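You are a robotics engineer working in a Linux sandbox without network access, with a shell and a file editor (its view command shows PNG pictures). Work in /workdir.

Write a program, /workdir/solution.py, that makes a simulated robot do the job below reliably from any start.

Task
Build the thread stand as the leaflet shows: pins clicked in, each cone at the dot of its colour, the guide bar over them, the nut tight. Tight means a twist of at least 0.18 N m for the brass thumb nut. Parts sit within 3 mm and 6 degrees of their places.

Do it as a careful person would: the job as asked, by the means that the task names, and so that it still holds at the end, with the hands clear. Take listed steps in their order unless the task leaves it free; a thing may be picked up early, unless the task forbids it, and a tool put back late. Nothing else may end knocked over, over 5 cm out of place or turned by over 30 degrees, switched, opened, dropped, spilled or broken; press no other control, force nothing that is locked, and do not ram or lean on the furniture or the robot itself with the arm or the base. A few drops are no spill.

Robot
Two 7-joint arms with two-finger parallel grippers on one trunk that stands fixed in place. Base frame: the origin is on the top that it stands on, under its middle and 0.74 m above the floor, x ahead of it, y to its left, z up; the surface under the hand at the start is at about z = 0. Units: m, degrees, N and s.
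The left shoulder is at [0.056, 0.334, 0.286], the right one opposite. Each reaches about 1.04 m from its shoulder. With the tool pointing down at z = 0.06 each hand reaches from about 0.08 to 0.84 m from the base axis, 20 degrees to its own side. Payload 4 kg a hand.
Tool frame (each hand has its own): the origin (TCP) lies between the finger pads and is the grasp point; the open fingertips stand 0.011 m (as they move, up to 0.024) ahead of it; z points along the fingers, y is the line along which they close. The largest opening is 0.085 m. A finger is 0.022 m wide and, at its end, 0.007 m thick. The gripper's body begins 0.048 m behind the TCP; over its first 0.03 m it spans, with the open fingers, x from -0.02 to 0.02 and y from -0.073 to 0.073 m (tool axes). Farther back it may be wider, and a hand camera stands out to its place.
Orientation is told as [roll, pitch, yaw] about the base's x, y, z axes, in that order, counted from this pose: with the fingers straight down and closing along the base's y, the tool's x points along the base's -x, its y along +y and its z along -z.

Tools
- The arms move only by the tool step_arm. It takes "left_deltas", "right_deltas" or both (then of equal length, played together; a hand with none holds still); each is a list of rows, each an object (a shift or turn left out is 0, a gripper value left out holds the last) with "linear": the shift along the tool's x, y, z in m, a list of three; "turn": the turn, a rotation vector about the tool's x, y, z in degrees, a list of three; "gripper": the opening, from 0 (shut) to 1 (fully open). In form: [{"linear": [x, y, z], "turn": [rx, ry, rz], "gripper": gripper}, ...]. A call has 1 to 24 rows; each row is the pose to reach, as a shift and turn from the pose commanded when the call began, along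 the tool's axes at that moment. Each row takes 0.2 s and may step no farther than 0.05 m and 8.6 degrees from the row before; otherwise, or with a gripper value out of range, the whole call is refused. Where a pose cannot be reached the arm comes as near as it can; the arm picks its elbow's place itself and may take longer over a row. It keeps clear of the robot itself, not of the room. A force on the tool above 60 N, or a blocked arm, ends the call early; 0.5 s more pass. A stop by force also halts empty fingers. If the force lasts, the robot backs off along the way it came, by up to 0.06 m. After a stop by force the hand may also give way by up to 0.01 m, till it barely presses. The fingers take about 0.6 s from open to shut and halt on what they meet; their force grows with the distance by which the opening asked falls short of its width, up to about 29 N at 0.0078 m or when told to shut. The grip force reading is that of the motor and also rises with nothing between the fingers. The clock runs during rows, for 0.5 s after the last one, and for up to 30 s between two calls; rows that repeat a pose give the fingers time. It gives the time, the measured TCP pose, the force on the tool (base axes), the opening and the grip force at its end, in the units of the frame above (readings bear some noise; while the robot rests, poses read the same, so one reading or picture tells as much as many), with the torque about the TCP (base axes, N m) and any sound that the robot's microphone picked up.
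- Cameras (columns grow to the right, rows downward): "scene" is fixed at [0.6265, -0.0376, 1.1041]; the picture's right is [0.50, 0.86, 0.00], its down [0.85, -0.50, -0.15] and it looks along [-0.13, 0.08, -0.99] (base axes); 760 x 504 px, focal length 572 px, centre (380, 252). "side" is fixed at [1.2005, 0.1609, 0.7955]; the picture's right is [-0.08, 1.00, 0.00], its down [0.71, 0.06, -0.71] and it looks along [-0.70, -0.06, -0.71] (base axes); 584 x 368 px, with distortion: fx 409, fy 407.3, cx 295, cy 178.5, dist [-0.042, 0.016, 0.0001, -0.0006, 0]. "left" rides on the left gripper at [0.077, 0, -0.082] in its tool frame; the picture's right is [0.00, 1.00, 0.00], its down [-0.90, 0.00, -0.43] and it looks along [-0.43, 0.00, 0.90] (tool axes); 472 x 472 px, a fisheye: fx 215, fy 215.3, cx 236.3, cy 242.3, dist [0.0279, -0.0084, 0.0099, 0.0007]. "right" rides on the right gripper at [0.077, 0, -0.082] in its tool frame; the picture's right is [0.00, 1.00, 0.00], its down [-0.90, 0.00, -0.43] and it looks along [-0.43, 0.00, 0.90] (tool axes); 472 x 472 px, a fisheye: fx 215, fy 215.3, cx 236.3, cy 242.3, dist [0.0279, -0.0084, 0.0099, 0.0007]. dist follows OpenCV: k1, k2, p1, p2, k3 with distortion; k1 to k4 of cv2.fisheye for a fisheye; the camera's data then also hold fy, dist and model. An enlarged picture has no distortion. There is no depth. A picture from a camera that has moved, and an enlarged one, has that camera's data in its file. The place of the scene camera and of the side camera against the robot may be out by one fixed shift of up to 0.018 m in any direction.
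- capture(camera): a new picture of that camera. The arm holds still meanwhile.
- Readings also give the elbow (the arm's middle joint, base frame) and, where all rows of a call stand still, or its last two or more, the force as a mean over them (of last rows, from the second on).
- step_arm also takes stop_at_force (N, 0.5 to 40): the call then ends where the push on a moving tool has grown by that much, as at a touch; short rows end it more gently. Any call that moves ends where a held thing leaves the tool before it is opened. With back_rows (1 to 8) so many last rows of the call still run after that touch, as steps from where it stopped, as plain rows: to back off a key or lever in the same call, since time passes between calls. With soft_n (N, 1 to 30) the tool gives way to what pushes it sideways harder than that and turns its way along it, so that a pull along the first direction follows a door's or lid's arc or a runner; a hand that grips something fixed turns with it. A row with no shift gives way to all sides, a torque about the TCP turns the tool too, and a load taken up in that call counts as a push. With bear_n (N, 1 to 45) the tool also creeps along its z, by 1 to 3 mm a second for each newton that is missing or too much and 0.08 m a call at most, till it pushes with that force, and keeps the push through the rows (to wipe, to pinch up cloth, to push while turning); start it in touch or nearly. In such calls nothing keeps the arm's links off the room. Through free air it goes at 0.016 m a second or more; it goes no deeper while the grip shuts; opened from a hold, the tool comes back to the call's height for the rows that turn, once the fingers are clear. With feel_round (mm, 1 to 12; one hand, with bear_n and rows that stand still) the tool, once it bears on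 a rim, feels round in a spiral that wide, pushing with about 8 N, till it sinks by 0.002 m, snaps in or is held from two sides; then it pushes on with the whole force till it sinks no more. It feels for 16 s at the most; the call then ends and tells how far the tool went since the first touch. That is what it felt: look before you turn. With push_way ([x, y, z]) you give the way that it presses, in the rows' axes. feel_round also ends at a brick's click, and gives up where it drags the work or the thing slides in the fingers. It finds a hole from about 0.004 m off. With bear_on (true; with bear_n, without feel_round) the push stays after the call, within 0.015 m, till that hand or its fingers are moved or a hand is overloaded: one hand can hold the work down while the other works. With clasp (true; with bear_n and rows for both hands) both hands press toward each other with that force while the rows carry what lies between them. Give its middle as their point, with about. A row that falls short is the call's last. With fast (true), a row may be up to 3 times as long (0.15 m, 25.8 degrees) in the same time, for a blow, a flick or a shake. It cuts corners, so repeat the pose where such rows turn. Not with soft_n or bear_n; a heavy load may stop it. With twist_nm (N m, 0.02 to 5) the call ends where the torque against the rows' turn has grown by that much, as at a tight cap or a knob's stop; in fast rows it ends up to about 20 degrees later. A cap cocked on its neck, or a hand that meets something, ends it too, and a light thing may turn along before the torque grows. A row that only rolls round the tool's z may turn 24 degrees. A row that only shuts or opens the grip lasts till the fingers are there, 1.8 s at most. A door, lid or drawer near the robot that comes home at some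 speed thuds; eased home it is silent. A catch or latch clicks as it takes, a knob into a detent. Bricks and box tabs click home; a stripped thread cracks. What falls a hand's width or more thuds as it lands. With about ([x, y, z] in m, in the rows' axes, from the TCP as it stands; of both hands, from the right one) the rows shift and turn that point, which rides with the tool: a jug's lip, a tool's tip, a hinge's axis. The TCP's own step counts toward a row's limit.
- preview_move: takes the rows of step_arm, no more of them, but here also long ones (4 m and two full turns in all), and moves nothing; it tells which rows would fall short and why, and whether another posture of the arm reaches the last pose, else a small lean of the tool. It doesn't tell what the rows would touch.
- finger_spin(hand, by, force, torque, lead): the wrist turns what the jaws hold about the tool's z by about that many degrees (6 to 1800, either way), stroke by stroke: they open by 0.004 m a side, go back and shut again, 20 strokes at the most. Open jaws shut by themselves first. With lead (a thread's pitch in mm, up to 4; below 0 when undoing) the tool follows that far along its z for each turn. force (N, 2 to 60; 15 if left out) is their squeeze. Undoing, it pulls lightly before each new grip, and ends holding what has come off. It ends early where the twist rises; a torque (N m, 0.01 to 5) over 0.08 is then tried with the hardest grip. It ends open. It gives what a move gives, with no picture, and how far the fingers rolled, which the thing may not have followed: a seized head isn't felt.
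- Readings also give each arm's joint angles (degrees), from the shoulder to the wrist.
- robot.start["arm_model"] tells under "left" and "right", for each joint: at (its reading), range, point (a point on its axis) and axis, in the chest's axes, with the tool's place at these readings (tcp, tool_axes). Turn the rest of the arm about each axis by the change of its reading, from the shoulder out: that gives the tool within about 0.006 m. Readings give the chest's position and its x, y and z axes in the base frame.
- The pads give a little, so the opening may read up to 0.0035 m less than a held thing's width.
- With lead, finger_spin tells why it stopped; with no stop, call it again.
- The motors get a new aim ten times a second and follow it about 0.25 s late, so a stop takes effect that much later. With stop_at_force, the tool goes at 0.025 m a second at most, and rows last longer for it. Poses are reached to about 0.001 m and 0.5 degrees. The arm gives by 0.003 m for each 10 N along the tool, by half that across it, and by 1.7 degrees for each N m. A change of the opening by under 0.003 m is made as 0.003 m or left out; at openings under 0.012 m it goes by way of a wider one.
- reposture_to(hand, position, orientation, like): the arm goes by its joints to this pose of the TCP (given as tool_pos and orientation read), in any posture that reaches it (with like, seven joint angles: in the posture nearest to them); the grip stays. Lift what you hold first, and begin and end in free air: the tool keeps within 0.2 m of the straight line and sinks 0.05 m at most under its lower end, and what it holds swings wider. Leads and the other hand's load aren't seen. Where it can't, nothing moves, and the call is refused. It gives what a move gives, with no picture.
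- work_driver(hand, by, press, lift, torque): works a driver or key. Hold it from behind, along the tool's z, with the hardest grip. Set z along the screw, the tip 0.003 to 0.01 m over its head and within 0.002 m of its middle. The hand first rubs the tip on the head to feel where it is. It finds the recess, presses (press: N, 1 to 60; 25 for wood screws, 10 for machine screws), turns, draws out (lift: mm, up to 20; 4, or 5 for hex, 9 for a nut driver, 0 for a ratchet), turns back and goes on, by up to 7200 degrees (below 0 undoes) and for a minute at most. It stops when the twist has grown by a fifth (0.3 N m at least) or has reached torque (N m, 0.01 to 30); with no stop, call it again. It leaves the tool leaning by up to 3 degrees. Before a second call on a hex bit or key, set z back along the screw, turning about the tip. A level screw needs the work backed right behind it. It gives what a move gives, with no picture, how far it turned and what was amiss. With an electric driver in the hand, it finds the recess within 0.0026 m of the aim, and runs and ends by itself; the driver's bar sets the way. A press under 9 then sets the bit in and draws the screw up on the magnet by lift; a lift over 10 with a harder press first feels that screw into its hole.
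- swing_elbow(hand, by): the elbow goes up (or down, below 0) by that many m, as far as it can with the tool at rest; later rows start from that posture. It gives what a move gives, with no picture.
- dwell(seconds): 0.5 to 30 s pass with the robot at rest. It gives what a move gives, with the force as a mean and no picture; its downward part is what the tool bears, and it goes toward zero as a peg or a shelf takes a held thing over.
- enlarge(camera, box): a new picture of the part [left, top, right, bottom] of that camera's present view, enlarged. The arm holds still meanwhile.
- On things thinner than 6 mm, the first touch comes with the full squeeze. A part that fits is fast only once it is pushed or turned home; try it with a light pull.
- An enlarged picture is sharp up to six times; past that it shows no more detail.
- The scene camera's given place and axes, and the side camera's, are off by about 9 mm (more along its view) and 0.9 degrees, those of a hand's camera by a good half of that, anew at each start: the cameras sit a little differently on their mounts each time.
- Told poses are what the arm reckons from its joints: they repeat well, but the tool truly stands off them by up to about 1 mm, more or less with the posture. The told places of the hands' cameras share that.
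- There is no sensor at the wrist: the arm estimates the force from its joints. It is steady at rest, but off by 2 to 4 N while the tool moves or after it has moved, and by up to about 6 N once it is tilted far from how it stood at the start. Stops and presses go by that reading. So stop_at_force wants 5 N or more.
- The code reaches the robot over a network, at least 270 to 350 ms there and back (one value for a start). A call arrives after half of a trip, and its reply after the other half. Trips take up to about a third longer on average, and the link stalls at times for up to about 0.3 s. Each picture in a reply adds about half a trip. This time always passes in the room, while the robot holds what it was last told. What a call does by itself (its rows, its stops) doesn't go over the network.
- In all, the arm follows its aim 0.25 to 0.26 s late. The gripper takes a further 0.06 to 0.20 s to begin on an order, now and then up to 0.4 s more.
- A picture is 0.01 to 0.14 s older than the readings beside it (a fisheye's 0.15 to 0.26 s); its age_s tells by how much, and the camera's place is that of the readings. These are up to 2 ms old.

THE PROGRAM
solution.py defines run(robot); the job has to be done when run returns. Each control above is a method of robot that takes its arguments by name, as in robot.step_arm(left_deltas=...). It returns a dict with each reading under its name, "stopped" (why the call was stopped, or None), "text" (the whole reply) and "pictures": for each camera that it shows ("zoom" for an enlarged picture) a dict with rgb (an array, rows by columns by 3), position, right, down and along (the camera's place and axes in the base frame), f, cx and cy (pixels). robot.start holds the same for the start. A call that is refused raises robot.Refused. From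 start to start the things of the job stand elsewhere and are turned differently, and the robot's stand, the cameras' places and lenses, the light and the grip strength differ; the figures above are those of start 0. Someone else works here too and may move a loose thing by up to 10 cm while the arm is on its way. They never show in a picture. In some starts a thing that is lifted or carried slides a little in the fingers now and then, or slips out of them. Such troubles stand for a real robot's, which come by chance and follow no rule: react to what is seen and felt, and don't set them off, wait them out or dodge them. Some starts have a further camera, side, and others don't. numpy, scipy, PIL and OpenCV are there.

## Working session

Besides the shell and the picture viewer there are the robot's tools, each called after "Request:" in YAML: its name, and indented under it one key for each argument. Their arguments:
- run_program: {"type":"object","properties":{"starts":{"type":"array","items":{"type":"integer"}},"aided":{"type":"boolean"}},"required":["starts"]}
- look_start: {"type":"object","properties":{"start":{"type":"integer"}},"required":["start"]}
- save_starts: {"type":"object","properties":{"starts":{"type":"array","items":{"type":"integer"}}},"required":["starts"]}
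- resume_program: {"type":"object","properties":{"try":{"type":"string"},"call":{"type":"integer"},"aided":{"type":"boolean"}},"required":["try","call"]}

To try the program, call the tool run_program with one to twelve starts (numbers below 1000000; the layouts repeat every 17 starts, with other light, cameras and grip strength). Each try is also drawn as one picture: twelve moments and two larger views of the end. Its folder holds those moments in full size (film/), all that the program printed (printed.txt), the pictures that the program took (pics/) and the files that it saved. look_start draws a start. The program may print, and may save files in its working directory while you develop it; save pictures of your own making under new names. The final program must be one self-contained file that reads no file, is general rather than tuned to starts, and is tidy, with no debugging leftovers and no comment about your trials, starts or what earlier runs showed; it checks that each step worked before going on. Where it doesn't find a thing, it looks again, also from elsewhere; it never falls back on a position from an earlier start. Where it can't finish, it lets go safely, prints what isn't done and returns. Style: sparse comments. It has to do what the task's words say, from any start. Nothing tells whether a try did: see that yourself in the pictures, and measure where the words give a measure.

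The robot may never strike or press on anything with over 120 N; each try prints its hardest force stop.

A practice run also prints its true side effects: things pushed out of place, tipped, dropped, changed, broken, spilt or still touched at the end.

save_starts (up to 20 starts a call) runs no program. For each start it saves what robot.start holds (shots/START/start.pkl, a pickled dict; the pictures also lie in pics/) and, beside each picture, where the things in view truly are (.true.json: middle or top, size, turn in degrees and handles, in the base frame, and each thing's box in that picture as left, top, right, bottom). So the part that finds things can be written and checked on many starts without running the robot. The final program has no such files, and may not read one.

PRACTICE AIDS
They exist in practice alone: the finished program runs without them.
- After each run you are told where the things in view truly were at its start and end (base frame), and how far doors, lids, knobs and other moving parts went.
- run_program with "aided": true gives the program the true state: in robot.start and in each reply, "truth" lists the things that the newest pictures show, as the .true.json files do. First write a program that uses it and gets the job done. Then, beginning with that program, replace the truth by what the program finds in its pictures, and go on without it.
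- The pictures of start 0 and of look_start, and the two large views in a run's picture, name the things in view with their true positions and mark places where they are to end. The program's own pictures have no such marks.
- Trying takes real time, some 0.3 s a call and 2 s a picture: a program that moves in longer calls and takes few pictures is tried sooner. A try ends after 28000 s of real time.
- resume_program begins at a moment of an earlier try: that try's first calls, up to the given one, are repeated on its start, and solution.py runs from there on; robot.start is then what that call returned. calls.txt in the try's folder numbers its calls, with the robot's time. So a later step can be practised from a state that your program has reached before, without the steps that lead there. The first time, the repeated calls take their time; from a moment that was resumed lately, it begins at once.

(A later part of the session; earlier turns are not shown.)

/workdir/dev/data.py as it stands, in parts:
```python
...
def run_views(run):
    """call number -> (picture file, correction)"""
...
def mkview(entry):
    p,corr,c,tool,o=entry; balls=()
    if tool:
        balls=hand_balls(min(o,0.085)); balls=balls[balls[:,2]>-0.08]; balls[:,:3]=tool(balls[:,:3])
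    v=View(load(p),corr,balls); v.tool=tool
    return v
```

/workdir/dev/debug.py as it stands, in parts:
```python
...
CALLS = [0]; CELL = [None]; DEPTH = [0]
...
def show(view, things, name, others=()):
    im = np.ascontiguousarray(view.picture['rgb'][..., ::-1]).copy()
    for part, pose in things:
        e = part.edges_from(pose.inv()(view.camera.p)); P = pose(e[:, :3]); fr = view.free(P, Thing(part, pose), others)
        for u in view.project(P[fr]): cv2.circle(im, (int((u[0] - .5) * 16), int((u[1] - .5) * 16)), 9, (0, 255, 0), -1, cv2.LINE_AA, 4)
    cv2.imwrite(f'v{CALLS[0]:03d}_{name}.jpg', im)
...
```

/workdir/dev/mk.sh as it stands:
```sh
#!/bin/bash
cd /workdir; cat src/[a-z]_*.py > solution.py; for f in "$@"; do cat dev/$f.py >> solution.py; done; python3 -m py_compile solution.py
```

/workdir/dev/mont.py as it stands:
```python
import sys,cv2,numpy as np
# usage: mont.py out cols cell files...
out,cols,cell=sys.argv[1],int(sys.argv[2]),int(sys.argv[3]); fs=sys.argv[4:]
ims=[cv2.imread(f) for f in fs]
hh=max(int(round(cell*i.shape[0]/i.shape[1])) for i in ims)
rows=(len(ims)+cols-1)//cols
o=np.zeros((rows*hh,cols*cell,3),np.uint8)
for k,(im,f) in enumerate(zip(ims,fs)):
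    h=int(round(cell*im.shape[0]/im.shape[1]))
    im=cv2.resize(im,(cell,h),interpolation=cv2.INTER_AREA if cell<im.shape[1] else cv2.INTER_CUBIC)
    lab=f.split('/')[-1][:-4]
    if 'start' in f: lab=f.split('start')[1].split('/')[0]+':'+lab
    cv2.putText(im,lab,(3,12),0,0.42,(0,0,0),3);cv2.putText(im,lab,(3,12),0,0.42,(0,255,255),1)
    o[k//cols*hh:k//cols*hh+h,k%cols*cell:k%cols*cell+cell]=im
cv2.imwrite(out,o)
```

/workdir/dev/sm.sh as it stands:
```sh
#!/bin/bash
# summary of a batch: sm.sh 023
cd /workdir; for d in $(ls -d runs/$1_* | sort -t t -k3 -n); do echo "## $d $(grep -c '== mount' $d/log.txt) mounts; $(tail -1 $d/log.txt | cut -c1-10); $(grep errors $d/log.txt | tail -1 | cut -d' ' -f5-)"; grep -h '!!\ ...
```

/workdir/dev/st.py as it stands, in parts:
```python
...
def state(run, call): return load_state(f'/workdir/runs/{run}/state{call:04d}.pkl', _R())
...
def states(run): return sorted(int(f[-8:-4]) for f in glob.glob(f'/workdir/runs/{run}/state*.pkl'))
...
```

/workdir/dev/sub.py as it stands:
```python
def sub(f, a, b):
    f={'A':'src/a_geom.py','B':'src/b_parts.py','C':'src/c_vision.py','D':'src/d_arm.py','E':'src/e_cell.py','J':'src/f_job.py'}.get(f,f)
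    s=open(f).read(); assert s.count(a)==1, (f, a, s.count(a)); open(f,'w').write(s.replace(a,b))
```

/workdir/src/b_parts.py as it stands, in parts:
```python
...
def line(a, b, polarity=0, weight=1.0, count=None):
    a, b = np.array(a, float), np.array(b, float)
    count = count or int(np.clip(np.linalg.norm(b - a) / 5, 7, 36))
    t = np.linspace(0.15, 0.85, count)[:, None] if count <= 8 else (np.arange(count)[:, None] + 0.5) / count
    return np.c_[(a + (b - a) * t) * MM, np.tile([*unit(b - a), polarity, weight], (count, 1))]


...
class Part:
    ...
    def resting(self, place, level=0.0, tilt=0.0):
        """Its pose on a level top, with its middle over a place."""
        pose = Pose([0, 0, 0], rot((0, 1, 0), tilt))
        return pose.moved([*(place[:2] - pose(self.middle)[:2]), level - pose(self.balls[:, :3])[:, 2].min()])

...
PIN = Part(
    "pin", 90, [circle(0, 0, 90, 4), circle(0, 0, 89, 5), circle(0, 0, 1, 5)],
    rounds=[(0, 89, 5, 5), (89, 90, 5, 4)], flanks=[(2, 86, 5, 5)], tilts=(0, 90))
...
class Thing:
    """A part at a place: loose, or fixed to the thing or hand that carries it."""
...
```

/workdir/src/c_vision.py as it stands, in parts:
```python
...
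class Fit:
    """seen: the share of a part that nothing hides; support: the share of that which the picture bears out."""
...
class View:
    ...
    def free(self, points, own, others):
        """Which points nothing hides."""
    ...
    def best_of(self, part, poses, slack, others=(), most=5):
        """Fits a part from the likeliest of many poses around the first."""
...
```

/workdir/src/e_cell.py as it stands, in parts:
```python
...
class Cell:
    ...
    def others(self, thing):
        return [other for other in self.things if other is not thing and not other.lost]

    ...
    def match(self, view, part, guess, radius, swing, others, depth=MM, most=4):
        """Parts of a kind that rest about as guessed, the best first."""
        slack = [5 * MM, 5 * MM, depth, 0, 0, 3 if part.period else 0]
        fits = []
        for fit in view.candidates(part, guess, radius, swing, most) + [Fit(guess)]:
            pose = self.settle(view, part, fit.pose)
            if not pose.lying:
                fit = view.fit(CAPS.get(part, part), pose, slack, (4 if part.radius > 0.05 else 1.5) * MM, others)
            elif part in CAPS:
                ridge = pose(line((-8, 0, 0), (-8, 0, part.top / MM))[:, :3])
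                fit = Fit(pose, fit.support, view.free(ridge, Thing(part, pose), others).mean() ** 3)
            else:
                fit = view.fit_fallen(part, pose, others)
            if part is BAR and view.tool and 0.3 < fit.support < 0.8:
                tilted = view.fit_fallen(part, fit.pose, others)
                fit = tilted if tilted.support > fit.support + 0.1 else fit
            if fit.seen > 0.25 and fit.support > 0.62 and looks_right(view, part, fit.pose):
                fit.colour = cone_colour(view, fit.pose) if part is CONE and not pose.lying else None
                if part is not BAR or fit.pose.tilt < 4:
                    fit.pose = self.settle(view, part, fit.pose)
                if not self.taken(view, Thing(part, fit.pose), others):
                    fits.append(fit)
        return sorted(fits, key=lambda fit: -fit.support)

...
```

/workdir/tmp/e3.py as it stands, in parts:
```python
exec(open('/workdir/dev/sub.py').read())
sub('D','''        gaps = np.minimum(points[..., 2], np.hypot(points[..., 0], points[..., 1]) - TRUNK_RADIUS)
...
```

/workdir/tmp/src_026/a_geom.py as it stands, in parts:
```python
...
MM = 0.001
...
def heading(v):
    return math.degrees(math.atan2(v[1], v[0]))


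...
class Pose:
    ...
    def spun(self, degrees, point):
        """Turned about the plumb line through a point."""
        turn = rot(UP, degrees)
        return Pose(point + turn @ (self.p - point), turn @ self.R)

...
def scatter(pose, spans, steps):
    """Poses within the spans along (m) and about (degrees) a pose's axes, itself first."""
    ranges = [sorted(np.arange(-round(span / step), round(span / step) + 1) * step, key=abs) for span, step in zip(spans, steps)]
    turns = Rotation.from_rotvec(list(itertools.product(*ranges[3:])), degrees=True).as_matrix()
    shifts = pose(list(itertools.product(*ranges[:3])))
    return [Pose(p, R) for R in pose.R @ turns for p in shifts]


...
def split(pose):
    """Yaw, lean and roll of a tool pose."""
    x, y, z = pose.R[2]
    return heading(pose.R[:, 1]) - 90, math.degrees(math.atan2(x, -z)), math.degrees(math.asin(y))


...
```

```bash
cd /workdir && cat > tmp/e4.py <<'EOF'
exec(open('/workdir/dev/sub.py').read())
sub('E','''                ridge = pose(line((-8, 0, 0), (-8, 0, part.top / MM))[:, :3])
                fit = Fit(pose, fit.support, view.free(ridge, Thing(part, pose), others).mean() ** 3)
''','''                ridge = pose(line((-8, 0, 0), (-8, 0, part.top / MM))[:, :3])
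                shifts = scatter(pose, [0, MM, 5 * MM, 0, 0, 0], [0.5 * MM] * 6)
                pose = view.best_of(part, shifts, [0, MM, 2 * MM, 1, 0, 0], others, 3).pose
                fit = Fit(pose, fit.support, view.free(ridge, Thing(part, pose), others).mean() ** 3)
''')
EOF
python3 tmp/e4.py; cat > tmp/t6.py <<'EOF'
exec(open('/workdir/dev/st.py').read())
os.chdir('/workdir/tmp/wd')
out=[]
for d in sorted(glob.glob('/workdir/runs/02[4-8]_*')):
    run=d.split('/')[-1]; log=open(d+'/log.txt').read()
    for m in re.finditer(r'plan left .* \[ *(\S+) +(\S+) +(\S+) *\]\n(?:  c.*\n)*(\d+) \d+s +refind (pin|mast) \[.*tilt (\d+)',log):
        if int(m[6])<45: continue
        c=int(m[4]); S=[s for s in states(run) if s<c]
        try: job=state(run,S[-1]); _,V=run_views(run)
        except Exception as e: continue
        cell=job.cell; thing=job.steps[0].thing; v=mkview(V[c]); CALLS[0]=len(out)
        dd=v.camera.R[:,2]; centre=v.camera.p-dd*(v.camera.p[2]-0.01)/dd[2]
        F=cell.match(v,thing.part,thing.part.resting(centre,0,90),0.04,180,cell.others(thing))
        print(run,c,[(np.round(f.pose.p/MM,1).tolist(),round(f.pose.tilt),round(float(f.support),2)) for f in F])
        if F: show(v,[(thing.part,F[0].pose)],'tt'); out.append(f'/workdir/tmp/wd/v{CALLS[0]:03d}_tt.jpg')
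os.system('python3 /workdir/dev/mont.py /workdir/tmp/m.png 4 400 '+' '.join(out[:12]))
EOF
python3 tmp/t6.py
```

```text
026_start1 142 [([336.3, 338.5, 5.0], 90, 0.69)]
026_start1 144 [([337.1, 339.3, 5.0], 90, 0.68)]
026_start1 146 [([349.7, 348.5, 5.0], 90, 0.65), ([397.8, 410.4, 5.0], 90, 0.64)]
026_start1 148 [([393.9, 405.4, 5.0], 90, 0.69)]
026_start1 150 [([349.5, 348.4, 5.0], 90, 0.65), ([394.6, 406.7, 5.0], 90, 0.64)]
026_start1 157 [([335.8, 337.8, 5.0], 90, 0.69), ([415.2, 430.9, 5.0], 90, 0.65)]
026_start1 167 [([332.1, 352.9, 5.0], 90, 0.66)]
026_start1 171 [([326.2, 346.6, 5.0], 90, 0.68)]
026_start1 173 [([339.0, 356.8, 5.0], 90, 0.66), ([328.1, 348.5, 5.0], 90, 0.62)]
026_start1 175 [([330.9, 351.7, 5.0], 90, 0.66)]
026_start1 177 [([336.7, 354.4, 5.0], 90, 0.66), ([325.7, 345.7, 5.0], 90, 0.63)]
026_start1 179 [([331.4, 352.2, 5.0], 90, 0.67)]
026_start1 181 [([336.9, 354.8, 5.0], 90, 0.66), ([328.3, 348.6, 5.0], 90, 0.62)]
026_start1 188 [([328.2, 348.8, 5.0], 90, 0.67), ([422.5, 454.7, 5.0], 90, 0.65)]
026_start1 193 [([327.9, 348.4, 5.0], 90, 0.67), ([413.4, 443.0, 5.0], 90, 0.65)]
026_start1 198 [([322.7, 343.0, 5.0], 90, 0.67), ([418.3, 449.5, 5.0], 90, 0.63)]
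026_start1 207 [([317.5, 356.5, 5.0], 90, 0.67)]
026_start1 209 [([320.4, 359.5, 5.0], 90, 0.68)]
026_start1 214 [([331.3, 369.7, 5.0], 90, 0.64)]
026_start1 219 [([305.6, 342.6, 5.0], 90, 0.67)]
026_start1 228 [([289.6, 362.7, 5.0], 90, 0.82)]
026_start4 71 [([540.6, 600.6, 5.0], 90, 0.66)]
026_start4 78 [([536.5, 600.9, 5.0], 90, 0.68)]
026_start4 80 [([542.8, 608.6, 5.0], 90, 0.68)]
026_start4 86 [([526.5, 607.9, 5.0], 90, 0.65)]
026_start4 93 [([527.3, 623.1, 5.0], 90, 0.66)]
026_start4 104 [([260.0, 369.8, 5.0], 90, 0.76), ([323.3, 419.2, 5.0], 90, 0.63)]
026_start4 106 [([325.0, 421.2, 5.0], 90, 0.67)]
026_start4 108 [([264.7, 375.1, 5.0], 90, 0.76), ([324.1, 420.3, 5.0], 90, 0.63)]
026_start4 118 [([352.8, 498.6, 5.0], 90, 0.7)]
026_start4 123 [([304.1, 444.3, 5.0], 90, 0.72), ([293.8, 434.9, 5.0], 90, 0.64)]
026_start4 130 [([251.7, 444.4, 5.0], 90, 0.65)]
026_start9 49 [([339.9, 445.5, 5.0], 90, 0.66), ([226.3, 362.7, 5.0], 90, 0.66)]
026_start9 55 [([268.1, 393.8, 5.0], 90, 0.69), ([224.8, 366.9, 5.0], 90, 0.66)]
026_start9 61 [([264.3, 402.1, 5.0], 90, 0.7), ([218.5, 378.9, 5.0], 90, 0.66)]
026_start9 67 [([321.1, 483.0, 5.0], 90, 0.71), ([208.7, 408.6, 5.0], 90, 0.68)]
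026_start9 69 [([346.4, 497.0, 5.0], 90, 0.69), ([242.1, 428.5, 5.0], 90, 0.66)]
026_start9 75 [([196.8, 433.1, 5.0], 90, 0.75), ([334.6, 512.0, 5.0], 90, 0.73), ([235.0, 452.8, 5.0], 90, 0.71)]
028_start12 45 [([261.9, -242.4, 23.0], 80, 0.78)]
028_start20 49 [([209.2, -265.6, 4.6], 66, 0.68)]
```

View /workdir/tmp/m.png

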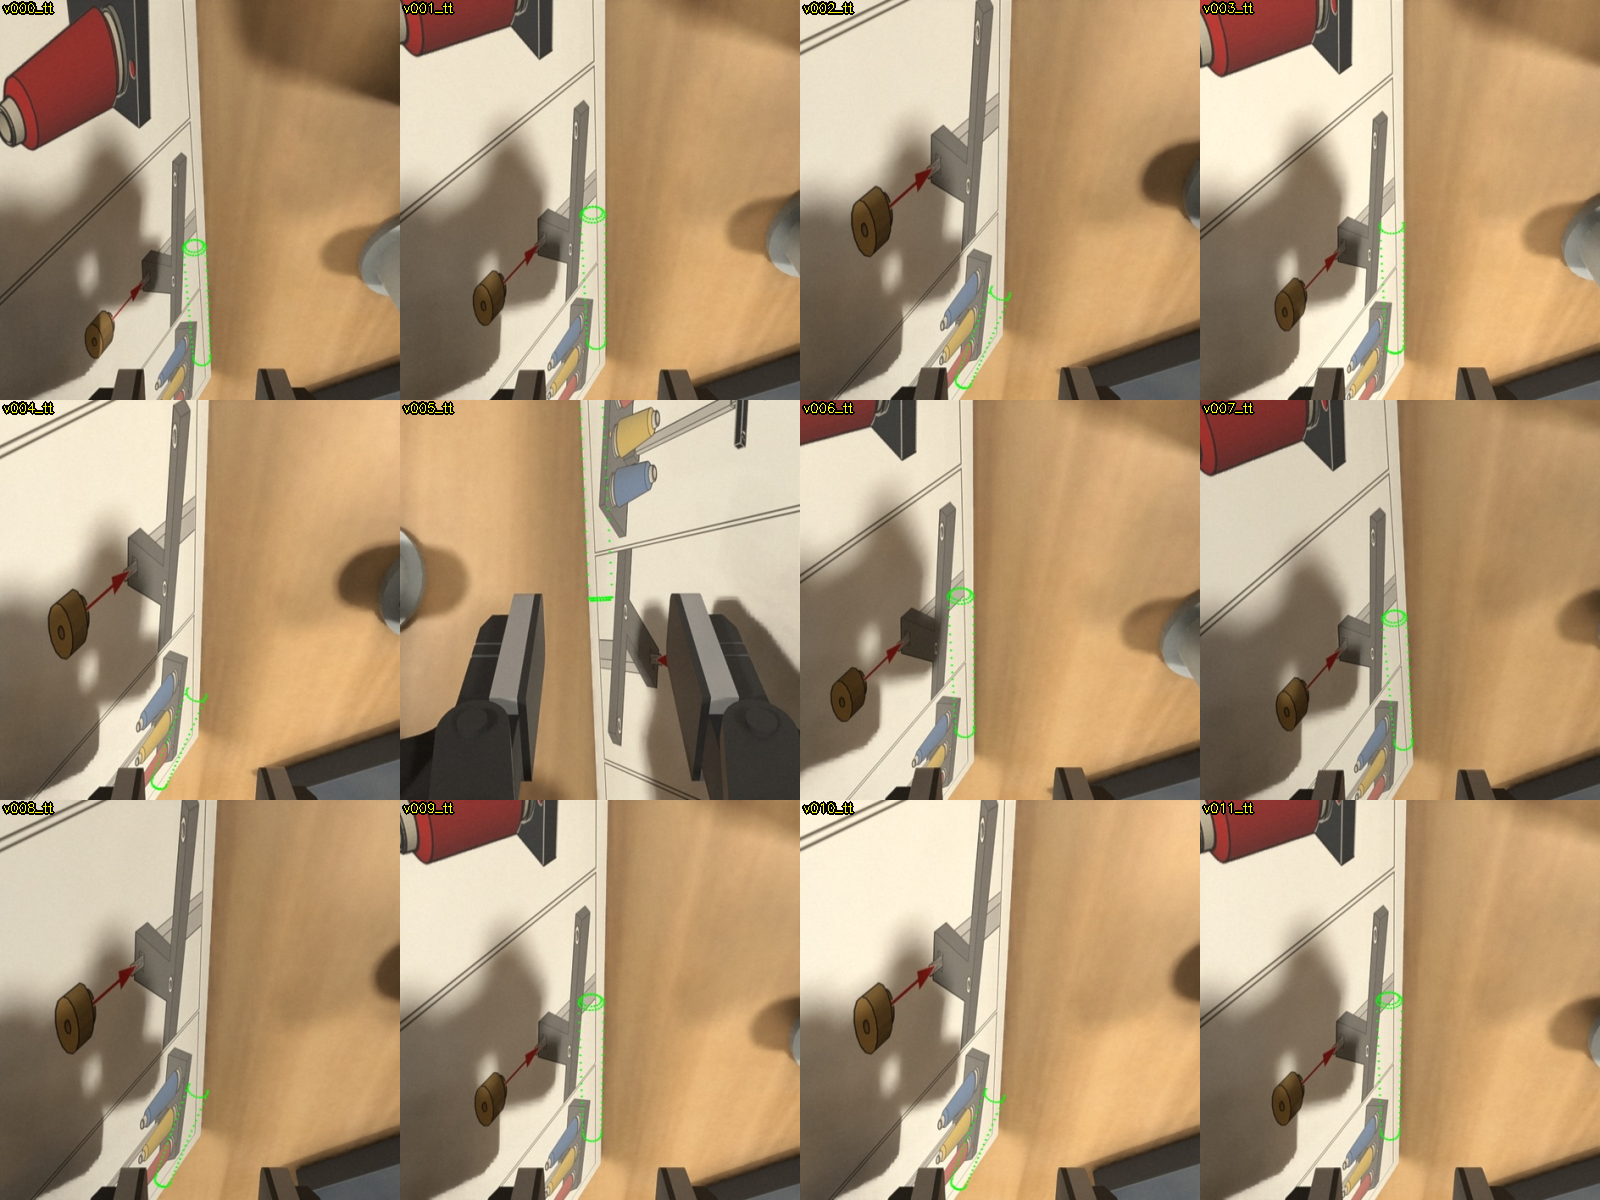

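```bash
cd /workdir && cat > tmp/t6.py <<'EOF'
exec(open('/workdir/dev/st.py').read())
os.chdir('/workdir/tmp/wd')
run='028_start12'; log,V=run_views(run)
v=mkview(V[45]); job=state(run,38); cell=job.cell; thing=job.steps[0].thing
g=PIN.resting(np.array([0.2334,-0.2,0]),0.026,90).spun(-56,np.array([0.2334,-0.2,0]))
for f in cell.match(v,PIN,g,0.03,18,cell.others(thing)): print(f.pose.p/MM,f.pose.tilt,f.support,heading(f.pose.R[:,2]))
EOF
python3 tmp/t6.py; dev/mk.sh debug
```

```text
[ 208.85 -163.07   31.  ] 90.0 0.8231847 -55.955465765120096
```

Request:
run_program:
  starts: [22,24,25,26,27,28,29,30,31,32]

```text
start 22: the program ran to its end; ended at 839 s after 320 calls; force stops 0; side effects: none; picture: runs/029_start22/film.png
truly, at the start (base frame, m): thread stand base middle [0.352, 0.125, 0.024], turned 179.0 degrees; cone holder middle [0.641, 0.151, 0.025], turned -83.0 degrees; red thread cone middle [0.687, 0.362, 0.053], turned 43.0 degrees; cone holder middle [0.84, 0.355, 0.025], turned -76.0 degrees; yellow thread cone middle [0.503, 0.402, 0.053], turned -136.0 degrees; cone holder middle [0.582, 0.039, 0.025], turned -109.0 degrees; blue thread cone middle [0.495, 0.269, 0.053], turned 24.0 degrees; square mast middle [0.438, -0.101, 0.127], turned 41.0 degrees; thread guide bar middle [0.107, -0.056, 0.019], turned 47.0 degrees; spool pin middle [0.327, -0.197, 0.051], turned 41.0 degrees; spool pin middle [0.363, -0.166, 0.051], turned 41.0 degrees; spool pin middle [0.398, -0.135, 0.051], turned 41.0 degrees; brass thumb nut middle [0.469, -0.038, 0.008], turned -81.0 degrees; black thread cone middle [0.612, 0.279, 0.053], turned 45.0 degrees; thread stand leaflet middle [0.308, 0.478, 0.133], turned 45.0 degrees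; pin block middle [0.384, -0.148, 0.013], turned 41.0 degrees
truly, at the end (base frame, m): thread stand base middle [0.352, 0.125, 0.024], turned 179.0 degrees; cone holder middle [0.353, 0.144, 0.045], turned 98.0 degrees; red thread cone middle [0.43, 0.143, 0.078], turned 3.0 degrees; cone holder middle [0.275, 0.144, 0.045], turned 43.0 degrees; yellow thread cone middle [0.354, 0.144, 0.078], turned 24.0 degrees; cone holder middle [0.431, 0.143, 0.045], turned 131.0 degrees; blue thread cone middle [0.275, 0.145, 0.078], turned -156.0 degrees; square mast middle [0.352, 0.079, 0.143], turned -92.0 degrees; thread guide bar middle [0.354, 0.109, 0.25], turned 177.0 degrees; spool pin middle [0.431, 0.143, 0.052], turned -101.0 degrees; spool pin middle [0.353, 0.144, 0.051], turned 59.0 degrees; spool pin middle [0.275, 0.144, 0.051], turned 139.0 degrees; brass thumb nut middle [0.352, 0.079, 0.262], turned 141.0 degrees; thread stand leaflet middle [0.312, 0.477, 0.133], turned 46.0 degrees

start 24: the program ran to its end; ended at 821 s after 317 calls; force stops 0; side effects: none; picture: runs/029_start24/film.png
truly, at the start (base frame, m): thread stand base middle [0.343, 0.129, 0.024], turned 142.0 degrees; cone holder middle [0.574, 0.17, 0.025], turned 13.0 degrees; red thread cone middle [0.571, 0.475, 0.053], turned 113.0 degrees; cone holder middle [0.701, 0.476, 0.025], turned 37.0 degrees; yellow thread cone middle [0.523, 0.374, 0.053], turned 121.0 degrees; cone holder middle [0.798, 0.333, 0.025], turned -32.0 degrees; blue thread cone middle [0.453, 0.239, 0.053], turned 72.0 degrees; square mast middle [0.334, -0.076, 0.127], turned 43.0 degrees; thread guide bar middle [0.195, -0.011, 0.019], turned 30.0 degrees; spool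 pin middle [0.226, -0.175, 0.051], turned 43.0 degrees; spool pin middle [0.26, -0.143, 0.051], turned 43.0 degrees; spool pin middle [0.295, -0.111, 0.051], turned 43.0 degrees; brass thumb nut middle [0.487, 0.041, 0.008], turned 46.0 degrees; black thread cone middle [0.612, 0.35, 0.053], turned 45.0 degrees; thread stand leaflet middle [0.304, 0.55, 0.133], turned 43.0 degrees; pin block middle [0.281, -0.124, 0.013], turned 43.0 degrees
truly, at the end (base frame, m): thread stand base middle [0.343, 0.129, 0.024], turned 142.0 degrees; cone holder middle [0.416, 0.096, 0.045], turned -21.0 degrees; red thread cone middle [0.416, 0.096, 0.078], turned 74.0 degrees; cone holder middle [0.354, 0.144, 0.045], turned 39.0 degrees; yellow thread cone middle [0.354, 0.144, 0.078], turned -77.0 degrees; cone holder middle [0.293, 0.192, 0.045], turned 110.0 degrees; blue thread cone middle [0.293, 0.192, 0.078], turned 113.0 degrees; square mast middle [0.314, 0.093, 0.143], turned -130.0 degrees; thread guide bar middle [0.333, 0.115, 0.25], turned 139.0 degrees; spool pin middle [0.416, 0.095, 0.051], turned -98.0 degrees; spool pin middle [0.354, 0.144, 0.051], turned -79.0 degrees; spool pin middle [0.293, 0.192, 0.051], turned -179.0 degrees; brass thumb nut middle [0.314, 0.093, 0.262], turned -131.0 degrees; thread stand leaflet middle [0.304, 0.55, 0.133], turned 43.0 degrees

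start 25: the program ran to its end; ended at 808 s after 317 calls; force stops 0; side effects: none; picture: runs/029_start25/film.png
truly, at the start (base frame, m): thread stand base middle [0.363, 0.103, 0.024], turned -45.0 degrees; cone holder middle [0.692, 0.162, 0.025], turned 7.0 degrees; red thread cone middle [0.72, 0.298, 0.053], turned 18.0 degrees; cone holder middle [0.39, 0.272, 0.025], turned 31.0 degrees; yellow thread cone middle [0.481, 0.219, 0.053], turned -100.0 degrees; cone holder middle [0.565, 0.375, 0.025], turned 65.0 degrees; blue thread cone middle [0.583, 0.147, 0.053], turned -139.0 degrees; square mast middle [0.372, -0.085, 0.127], turned 53.0 degrees; thread guide bar middle [0.148, -0.013, 0.019], turned 37.0 degrees; spool pin middle [0.284, -0.203, 0.051], turned 53.0 degrees; spool pin middle [0.312, -0.165, 0.051], turned 53.0 degrees; spool pin middle [0.34, -0.128, 0.051], turned 53.0 degrees; brass thumb nut middle [0.517, -0.015, 0.008], turned 26.0 degrees; thread stand leaflet middle [0.368, 0.511, 0.133], turned 41.0 degrees; black thread cone middle [0.612, 0.279, 0.053], turned 45.0 degrees; pin block middle [0.329, -0.143, 0.013], turned 53.0 degrees
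truly, at the end (base frame, m): thread stand base middle [0.363, 0.103, 0.024], turned -45.0 degrees; cone holder middle [0.404, 0.034, 0.045], turned -118.0 degrees; red thread cone middle [0.295, 0.145, 0.078], turned 133.0 degrees; cone holder middle [0.295, 0.145, 0.045], turned 66.0 degrees; yellow thread cone middle [0.348, 0.09, 0.078], turned -146.0 degrees; cone holder middle [0.349, 0.09, 0.045], turned -120.0 degrees; blue thread cone middle [0.404, 0.035, 0.078], turned 95.0 degrees; square mast middle [0.395, 0.135, 0.143], turned 44.0 degrees; thread guide bar middle [0.373, 0.114, 0.25], turned -47.0 degrees; spool pin middle [0.295, 0.145, 0.051], turned 114.0 degrees; spool pin middle [0.35, 0.09, 0.051], turned 95.0 degrees; spool pin middle [0.404, 0.034, 0.051], turned 74.0 degrees; brass thumb nut middle [0.395, 0.134, 0.263], turned 23.0 degrees; thread stand leaflet middle [0.368, 0.511, 0.133], turned 41.0 degrees

start 26: the program ran to its end; ended at 862 s after 331 calls; force stops 0; side effects: none; picture: runs/029_start26/film.png
truly, at the start (base frame, m): thread stand base middle [0.398, 0.223, 0.024], turned -63.0 degrees; cone holder middle [0.545, 0.07, 0.025], turned -19.0 degrees; red thread cone middle [0.758, 0.435, 0.053], turned 50.0 degrees; cone holder middle [0.595, 0.156, 0.025], turned -8.0 degrees; yellow thread cone middle [0.585, 0.444, 0.053], turned 149.0 degrees; cone holder middle [0.781, 0.308, 0.025], turned -15.0 degrees; blue thread cone middle [0.555, 0.285, 0.053], turned -38.0 degrees; square mast middle [0.339, -0.048, 0.127], turned 37.0 degrees; thread guide bar middle [0.194, 0.079, 0.019], turned 53.0 degrees; spool pin middle [0.222, -0.136, 0.051], turned 37.0 degrees; spool pin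 middle [0.259, -0.108, 0.051], turned 37.0 degrees; spool pin middle [0.297, -0.08, 0.051], turned 37.0 degrees; brass thumb nut middle [0.51, -0.001, 0.008], turned -35.0 degrees; thread stand leaflet middle [0.36, 0.58, 0.133], turned 39.0 degrees; black thread cone middle [0.612, 0.35, 0.053], turned 45.0 degrees; pin block middle [0.282, -0.091, 0.013], turned 37.0 degrees
truly, at the end (base frame, m): thread stand base middle [0.398, 0.223, 0.024], turned -63.0 degrees; cone holder middle [0.381, 0.215, 0.045], turned 158.0 degrees; red thread cone middle [0.344, 0.284, 0.078], turned -97.0 degrees; cone holder middle [0.345, 0.284, 0.045], turned 88.0 degrees; yellow thread cone middle [0.38, 0.215, 0.078], turned -174.0 degrees; cone holder middle [0.416, 0.145, 0.045], turned 61.0 degrees; blue thread cone middle [0.416, 0.145, 0.078], turned -161.0 degrees; square mast middle [0.438, 0.244, 0.143], turned 26.0 degrees; thread guide bar middle [0.41, 0.231, 0.25], turned -65.0 degrees; spool pin middle [0.346, 0.284, 0.051], turned 177.0 degrees; spool pin middle [0.381, 0.215, 0.051], turned 77.0 degrees; spool pin middle [0.416, 0.145, 0.051], turned -163.0 degrees; brass thumb nut middle [0.437, 0.243, 0.263], turned -35.0 degrees; thread stand leaflet middle [0.36, 0.58, 0.133], turned 39.0 degrees

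start 27: the program ran to its end; ended at 747 s after 370 calls; force stops 0; side effects: none; picture: runs/029_start27/film.png
truly, at the start (base frame, m): thread stand base middle [0.374, 0.206, 0.024], turned 108.0 degrees; cone holder middle [0.687, 0.266, 0.025], turned -63.0 degrees; red thread cone middle [0.688, 0.479, 0.053], turned -152.0 degrees; cone holder middle [0.518, 0.05, 0.025], turned -36.0 degrees; yellow thread cone middle [0.529, 0.409, 0.053], turned -102.0 degrees; cone holder middle [0.789, 0.45, 0.025], turned -36.0 degrees; blue thread cone middle [0.602, 0.221, 0.053], turned 62.0 degrees; square mast middle [0.345, -0.056, 0.127], turned 63.0 degrees; thread guide bar middle [0.129, 0.11, 0.019], turned 58.0 degrees; spool pin middle [0.277, -0.187, 0.051], turned 63.0 degrees; spool pin middle [0.299, -0.145, 0.051], turned 63.0 degrees; spool pin middle [0.321, -0.103, 0.051], turned 63.0 degrees; brass thumb nut middle [0.444, 0.014, 0.008], turned 25.0 degrees; pin block middle [0.312, -0.12, 0.013], turned 63.0 degrees; black thread cone middle [0.612, 0.35, 0.053], turned 45.0 degrees; thread stand leaflet middle [0.339, 0.557, 0.133], turned 42.0 degrees
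truly, at the end (base frame, m): thread stand base middle [0.374, 0.206, 0.024], turned 108.0 degrees; cone holder middle [0.392, 0.212, 0.045], turned -111.0 degrees; red thread cone middle [0.417, 0.139, 0.078], turned 16.0 degrees; cone holder middle [0.417, 0.137, 0.045], turned 128.0 degrees; yellow thread cone middle [0.392, 0.213, 0.078], turned 106.0 degrees; cone holder middle [0.367, 0.285, 0.045], turned 75.0 degrees; blue thread cone middle [0.368, 0.285, 0.078], turned 132.0 degrees; square mast middle [0.332, 0.192, 0.143], turned -162.0 degrees; thread guide bar middle [0.362, 0.202, 0.247], turned 108.0 degrees; spool pin middle [0.417, 0.138, 0.051], turned -92.0 degrees; spool pin middle [0.392, 0.212, 0.051], turned -112.0 degrees; spool pin middle [0.367, 0.286, 0.051], turned -172.0 degrees; brass thumb nut middle [0.362, 0.202, 0.26], turned 82.0 degrees; thread stand leaflet middle [0.339, 0.557, 0.133], turned 42.0 degrees
Trouble with the red cone: the red cone slipped out of the fingers.
Trouble with the blue cone: the blue cone slipped out of the fingers.
Trouble with the nut: the nut is not in its seat.
Trouble with the nut: the nut is out of reach.
Trouble with the nut: the nut is out of reach.
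Trouble with the nut: the nut is out of reach.
Trouble with the nut: the nut is out of reach.
Trouble with the nut: the nut is out of reach.
Trouble with the nut: the nut is out of reach.
Trouble with the nut: the nut is out of reach.
Not finished: the nut could not be fitted.
Not done: nut

start 28: the program ran to its end; ended at 905 s after 364 calls; force stops 0; side effects: none; picture: runs/029_start28/film.png
truly, at the start (base frame, m): thread stand base middle [0.362, 0.141, 0.024], turned 41.0 degrees; cone holder middle [0.268, 0.24, 0.025], turned -13.0 degrees; red thread cone middle [0.564, 0.49, 0.053], turned -37.0 degrees; cone holder middle [0.489, 0.066, 0.025], turned 178.0 degrees; yellow thread cone middle [0.462, 0.419, 0.053], turned 4.0 degrees; cone holder middle [0.684, 0.402, 0.025], turned 114.0 degrees; blue thread cone middle [0.558, 0.214, 0.053], turned 13.0 degrees; square mast middle [0.302, -0.089, 0.127], turned 33.0 degrees; thread guide bar middle [0.116, -0.041, 0.019], turned 45.0 degrees; spool pin middle [0.178, -0.169, 0.051], turned 33.0 degrees; spool pin middle [0.218, -0.144, 0.051], turned 33.0 degrees; spool pin middle [0.257, -0.118, 0.051], turned 33.0 degrees; brass thumb nut middle [0.396, 0.013, 0.008], turned -126.0 degrees; pin block middle [0.241, -0.128, 0.013], turned 33.0 degrees; black thread cone middle [0.541, 0.35, 0.053], turned 45.0 degrees; wooden rest middle [0.122, -0.046, 0.007], turned 45.0 degrees
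truly, at the end (base frame, m): thread stand base middle [0.362, 0.141, 0.024], turned 41.0 degrees; cone holder middle [0.316, 0.075, 0.045], turned -52.0 degrees; red thread cone middle [0.317, 0.075, 0.078], turned 164.0 degrees; cone holder middle [0.434, 0.178, 0.045], turned 99.0 degrees; yellow thread cone middle [0.375, 0.127, 0.078], turned 145.0 degrees; cone holder middle [0.375, 0.126, 0.045], turned 136.0 degrees; blue thread cone middle [0.433, 0.177, 0.078], turned 34.0 degrees; square mast middle [0.332, 0.175, 0.143], turned 131.0 degrees; thread guide bar middle [0.352, 0.152, 0.25], turned 41.0 degrees; spool pin middle [0.316, 0.075, 0.051], turned -79.0 degrees; spool pin middle [0.375, 0.126, 0.051], turned -179.0 degrees; spool pin middle [0.433, 0.178, 0.051], turned 22.0 degrees; brass thumb nut middle [0.332, 0.174, 0.262], turned -21.0 degrees; thread stand leaflet middle [0.32, 0.548, 0.133], turned 47.0 degrees

start 29: the program ran to its end; ended at 1026 s after 426 calls; force stops 0; side effects: none; picture: runs/029_start29/film.png
truly, at the start (base frame, m): thread stand base middle [0.399, 0.164, 0.024], turned 52.0 degrees; cone holder middle [0.564, 0.107, 0.025], turned -21.0 degrees; red thread cone middle [0.743, 0.487, 0.053], turned -156.0 degrees; cone holder middle [0.275, 0.307, 0.025], turned -48.0 degrees; yellow thread cone middle [0.459, 0.412, 0.053], turned -69.0 degrees; cone holder middle [0.682, 0.28, 0.025], turned -18.0 degrees; blue thread cone middle [0.631, 0.162, 0.053], turned 129.0 degrees; square mast middle [0.339, -0.098, 0.127], turned 34.0 degrees; thread guide bar middle [0.164, 0.059, 0.019], turned 47.0 degrees; spool pin middle [0.217, -0.18, 0.051], turned 34.0 degrees; spool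 pin middle [0.256, -0.154, 0.051], turned 34.0 degrees; spool pin middle [0.295, -0.127, 0.051], turned 34.0 degrees; brass thumb nut middle [0.516, 0.016, 0.008], turned 66.0 degrees; black thread cone middle [0.612, 0.35, 0.053], turned 45.0 degrees; pin block middle [0.279, -0.138, 0.013], turned 34.0 degrees; wooden rest middle [0.17, 0.053, 0.007], turned 47.0 degrees
truly, at the end (base frame, m): thread stand base middle [0.399, 0.164, 0.024], turned 52.0 degrees; cone holder middle [0.415, 0.153, 0.045], turned 51.0 degrees; red thread cone middle [0.368, 0.092, 0.078], turned -84.0 degrees; cone holder middle [0.463, 0.214, 0.045], turned -76.0 degrees; yellow thread cone middle [0.415, 0.153, 0.078], turned 78.0 degrees; cone holder middle [0.367, 0.091, 0.045], turned 153.0 degrees; blue thread cone middle [0.463, 0.214, 0.078], turned 141.0 degrees; square mast middle [0.364, 0.192, 0.143], turned 51.0 degrees; thread guide bar middle [0.387, 0.173, 0.25], turned 50.0 degrees; spool pin middle [0.366, 0.091, 0.051], turned -78.0 degrees; spool pin middle [0.414, 0.153, 0.051], turned -68.0 degrees; spool pin middle [0.463, 0.214, 0.051], turned -169.0 degrees; brass thumb nut middle [0.364, 0.192, 0.263], turned -178.0 degrees; thread stand leaflet middle [0.319, 0.564, 0.133], turned 45.0 degrees
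Trouble with the mast: the mast jammed.
Trouble with the guide bar: the guide bar slipped out of the fingers.
Trouble with the guide bar: the views of the base disagree.

start 30: the program ran to its end; ended at 1176 s after 454 calls; force stops 0; side effects: none; picture: runs/029_start30/film.png
truly, at the start (base frame, m): thread stand base middle [0.411, 0.148, 0.024], turned 45.0 degrees; cone holder middle [0.274, 0.221, 0.025], turned -65.0 degrees; red thread cone middle [0.708, 0.53, 0.053], turned -59.0 degrees; cone holder middle [0.698, 0.409, 0.025], turned 146.0 degrees; yellow thread cone middle [0.488, 0.361, 0.053], turned -73.0 degrees; cone holder middle [0.682, 0.255, 0.025], turned -42.0 degrees; blue thread cone middle [0.56, 0.281, 0.053], turned -62.0 degrees; square mast middle [0.307, -0.067, 0.127], turned 61.0 degrees; thread guide bar middle [0.133, 0.125, 0.019], turned 13.0 degrees; spool pin middle [0.236, -0.195, 0.051], turned 61.0 degrees; spool pin middle [0.259, -0.154, 0.051], turned 61.0 degrees; spool pin middle [0.282, -0.113, 0.051], turned 61.0 degrees; brass thumb nut middle [0.519, 0.08, 0.008], turned -27.0 degrees; thread stand leaflet middle [0.355, 0.541, 0.133], turned 50.0 degrees; black thread cone middle [0.612, 0.35, 0.053], turned 45.0 degrees; pin block middle [0.273, -0.13, 0.013], turned 61.0 degrees
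truly, at the end (base frame, m): thread stand base middle [0.411, 0.148, 0.024], turned 45.0 degrees; cone holder middle [0.369, 0.08, 0.045], turned 120.0 degrees; red thread cone middle [0.37, 0.078, 0.078], turned 48.0 degrees; cone holder middle [0.48, 0.189, 0.045], turned 8.0 degrees; yellow thread cone middle [0.424, 0.134, 0.078], turned 72.0 degrees; cone holder middle [0.424, 0.134, 0.045], turned 4.0 degrees; blue thread cone middle [0.479, 0.189, 0.078], turned -20.0 degrees; square mast middle [0.379, 0.18, 0.143], turned 135.0 degrees; thread guide bar middle [0.4, 0.159, 0.25], turned 46.0 degrees; spool pin middle [0.369, 0.079, 0.051], turned -62.0 degrees; spool pin middle [0.424, 0.134, 0.051], turned -75.0 degrees; spool pin middle [0.479, 0.189, 0.051], turned 69.0 degrees; brass thumb nut middle [0.379, 0.18, 0.262], turned 82.0 degrees; thread stand leaflet middle [0.355, 0.541, 0.133], turned 50.0 degrees
Trouble with the cone holder: the cone holder is not between the fingers.
Trouble with the guide bar: the base could not be made out.

start 31: the program ran to its end; ended at 798 s after 313 calls; force stops 0; side effects: none; picture: runs/029_start31/film.png
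truly, at the start (base frame, m): thread stand base middle [0.335, 0.125, 0.024], turned -36.0 degrees; cone holder middle [0.369, 0.274, 0.025], turned 138.0 degrees; red thread cone middle [0.664, 0.448, 0.053], turned -11.0 degrees; cone holder middle [0.729, 0.261, 0.025], turned 141.0 degrees; yellow thread cone middle [0.529, 0.398, 0.053], turned 16.0 degrees; cone holder middle [0.784, 0.383, 0.025], turned 155.0 degrees; blue thread cone middle [0.52, 0.279, 0.053], turned 48.0 degrees; square mast middle [0.328, -0.068, 0.127], turned 60.0 degrees; thread guide bar middle [0.184, -0.042, 0.019], turned 43.0 degrees; spool pin middle [0.253, -0.195, 0.051], turned 60.0 degrees; spool pin middle [0.277, -0.154, 0.051], turned 60.0 degrees; spool pin middle [0.301, -0.114, 0.051], turned 60.0 degrees; brass thumb nut middle [0.449, -0.052, 0.008], turned 43.0 degrees; black thread cone middle [0.612, 0.35, 0.053], turned 45.0 degrees; pin block middle [0.291, -0.13, 0.013], turned 60.0 degrees; thread stand leaflet middle [0.339, 0.568, 0.133], turned 38.0 degrees
truly, at the end (base frame, m): thread stand base middle [0.335, 0.125, 0.024], turned -36.0 degrees; cone holder middle [0.324, 0.109, 0.045], turned -178.0 degrees; red thread cone middle [0.261, 0.155, 0.078], turned 72.0 degrees; cone holder middle [0.261, 0.155, 0.045], turned -135.0 degrees; yellow thread cone middle [0.323, 0.109, 0.078], turned -80.0 degrees; cone holder middle [0.387, 0.064, 0.045], turned 0.0 degrees; blue thread cone middle [0.387, 0.064, 0.078], turned 12.0 degrees; square mast middle [0.362, 0.162, 0.143], turned 53.0 degrees; thread guide bar middle [0.343, 0.138, 0.25], turned -38.0 degrees; spool pin middle [0.261, 0.155, 0.051], turned -176.0 degrees; spool pin middle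 [0.324, 0.11, 0.051], turned -156.0 degrees; spool pin middle [0.387, 0.064, 0.051], turned -57.0 degrees; brass thumb nut middle [0.362, 0.161, 0.263], turned 69.0 degrees; thread stand leaflet middle [0.339, 0.568, 0.133], turned 38.0 degrees

start 32: the program ran to its end; ended at 339 s after 160 calls; force stops 0; side effects: none; picture: runs/029_start32/film.png
truly, at the start (base frame, m): thread stand base middle [0.384, 0.2, 0.024], turned -72.0 degrees; cone holder middle [0.465, 0.008, 0.025], turned 119.0 degrees; red thread cone middle [0.724, 0.428, 0.053], turned -23.0 degrees; cone holder middle [0.788, 0.328, 0.025], turned -106.0 degrees; yellow thread cone middle [0.439, 0.384, 0.053], turned 171.0 degrees; cone holder middle [0.609, 0.463, 0.025], turned -40.0 degrees; blue thread cone middle [0.581, 0.239, 0.053], turned 21.0 degrees; square mast middle [0.381, -0.069, 0.127], turned 55.0 degrees; thread guide bar middle [0.191, -0.032, 0.019], turned 65.0 degrees; spool pin middle [0.296, -0.188, 0.051], turned 55.0 degrees; spool pin middle [0.323, -0.15, 0.051], turned 55.0 degrees; spool pin middle [0.351, -0.112, 0.051], turned 55.0 degrees; brass thumb nut middle [0.566, 0.072, 0.008], turned 141.0 degrees; thread stand leaflet middle [0.287, 0.509, 0.133], turned 40.0 degrees; black thread cone middle [0.612, 0.35, 0.053], turned 45.0 degrees; pin block middle [0.34, -0.127, 0.013], turned 55.0 degrees
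truly, at the end (base frame, m): thread stand base middle [0.384, 0.2, 0.024], turned -72.0 degrees; cone holder middle [0.342, 0.268, 0.045], turned -51.0 degrees; red thread cone middle [0.725, 0.428, 0.053], turned -23.0 degrees; cone holder middle [0.788, 0.328, 0.025], turned -106.0 degrees; yellow thread cone middle [0.439, 0.384, 0.053], turned 171.0 degrees; cone holder middle [0.668, 0.408, 0.018], turned 137.0 degrees; blue thread cone middle [0.581, 0.239, 0.053], turned 21.0 degrees; square mast middle [0.381, -0.068, 0.127], turned 54.0 degrees; thread guide bar middle [0.191, -0.032, 0.019], turned 65.0 degrees; spool pin middle [0.342, 0.268, 0.051], turned 82.0 degrees; spool pin middle [0.366, 0.194, 0.051], turned -132.0 degrees; spool pin middle [0.39, 0.12, 0.051], turned -97.0 degrees; brass thumb nut middle [0.566, 0.072, 0.008], turned 141.0 degrees; thread stand leaflet middle [0.287, 0.509, 0.133], turned 40.0 degrees
Trouble with the pin: the pin slipped out of the fingers.
Trouble with the cone holder: the cone holder slipped out of the fingers.
Trouble with the cone holder: the cone holder is out of reach.
Trouble with the cone holder: the cone holder is out of reach.
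Trouble with the cone holder: the cone holder is out of reach.
Trouble with the cone holder: the cone holder is out of reach.
Trouble with the cone holder: the cone holder is out of reach.
Trouble with the cone holder: the cone holder is out of reach.
Trouble with the cone holder: the cone holder is out of reach.
Not finished: the cone holder could not be fitted.
Not done: cone holder, cone holder, red cone, yellow cone, blue cone, mast, guide bar, nut
```

```bash
cd /workdir && dev/sm.sh 029 170 | grep -v 'out of reach$' | head -120
```

```text
## runs/029_start22 12 mounts;   c 320 re; errors [-0.22  0.18 -0.48] -2.744
## runs/029_start24 12 mounts;   c 317 re; errors [-0.7  -0.18  0.18] -2.392
68 176s SLID 23.206
243 512s SLID 31.84
246 517s SLID 7.567
## runs/029_start25 12 mounts;   c 317 re; errors [-0.1  -1.32 -0.29] -1.733
## runs/029_start26 12 mounts;   c 331 re; errors [-0.54 -1.29 -1.13] -1.717
## runs/029_start27 12 mounts;   c 370 re; errors [-0.38 -3.21  1.71] -0.092
 c 201 step_arm l 21 [0.6866, 0.4803, 0.2052] [0.0, 0.0, 60.0] F [-1.5, -1.3, 0.8] Tz 0.16 o 0.0 25 ['stopped in row 5 (left hand): the held thing left the tool']
201 409s !! TROUBLE in bring the red cone slipped out of the fingers
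203 413s -> seek red cone 
 c 258 step_arm l 18 [0.5858, 0.2276, 0.2003] [0.1, 0.2, 45.2] F [-1.3, 0.8, 0.9] Tz 0.04 o 0.0 22 ['stopped in row 5 (left hand): the held thing left the tool']
258 524s !! TROUBLE in bring the blue cone slipped out of the fingers
260 528s -> seek blue cone 
346 702s UNSEEN
349 706s UNSEEN
354 714s UNSEEN
354 714s !! TROUBLE in inspect the nut is not in its seat
355 716s -> seek nut 
368 742s !! TROUBLE in mount the nut could not be fitted
## runs/029_start28 12 mounts;   c 364 re; errors [-0.38 -0.36 -0.19] -0.15
105 234s -> calibrate right
## runs/029_start29 12 mounts;   c 426 re; errors [-1.31 -0.38 -0.45] -1.717
43 120s SLID 3.631
72 176s SLID 4.497
191 398s SLID 3.594
213 443s SLID 4.806
260 528s SLID 28.141
281 562s !! TROUBLE in enter the mast jammed
 c 303 step_arm l 17 [0.1627, 0.0789, 0.2535] [0.2, 0.1, 137.4] F [0.6, -0.2, 0.1] Tz -0.16 o 0.0 19 ['heard: thud', 'stopped in row 8 (left hand): the held thing left th
303 602s !! TROUBLE in bring the guide bar slipped out of the fingers
305 606s -> seek guide bar 
309 624s -> calibrate right
332 672s !! TROUBLE in calibrate the views of the base disagree
334 676s -> calibrate right
389 790s SLID 4.095
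## runs/029_start30 12 mounts;   c 454 re; errors [-0.35  0.25 -0.27] 1.287
116 266s -> calibrate right
153 342s SLID 6.658
175 388s !! TROUBLE in fetch the cone holder is not between the fingers
179 395s -> seek cone holder
335 700s -> seek base
345 722s -> seek base
355 745s -> seek base
365 768s -> seek base
373 792s SLID 5.658
375 792s -> seek base
379 803s !! TROUBLE in bring the base could not be made out
384 816s SLID 10.341
## runs/029_start31 12 mounts;   c 313 re; errors [-0.59 -1.24 -0.32] -2.029
## runs/029_start32 5 mounts;   c 160 re; 
 c 37 step_arm l 24 [0.2964, -0.1881, 0.1911] [0.1, 0.1, 54.5] F [0.1, 0.1, -0.1] Tz 0.02 o 0.0 31 ['stopped in row 5 (left hand): the held thing left the tool']
37 101s !! TROUBLE in bring the pin slipped out of the fingers
39 104s -> seek pin 
 c 147 step_arm l 24 [0.5828, 0.4358, 0.1603] [0.0, -0.3, 74.2] F [0.1, 1.2, 0.0] Tz -0.01 o 0.0 24 ['heard: thud', 'stopped in row 7 (left hand): the held thing left the
147 312s !! TROUBLE in bring the cone holder slipped out of the fingers
149 316s -> seek cone holder 
158 333s !! TROUBLE in mount the cone holder could not be fitted
```

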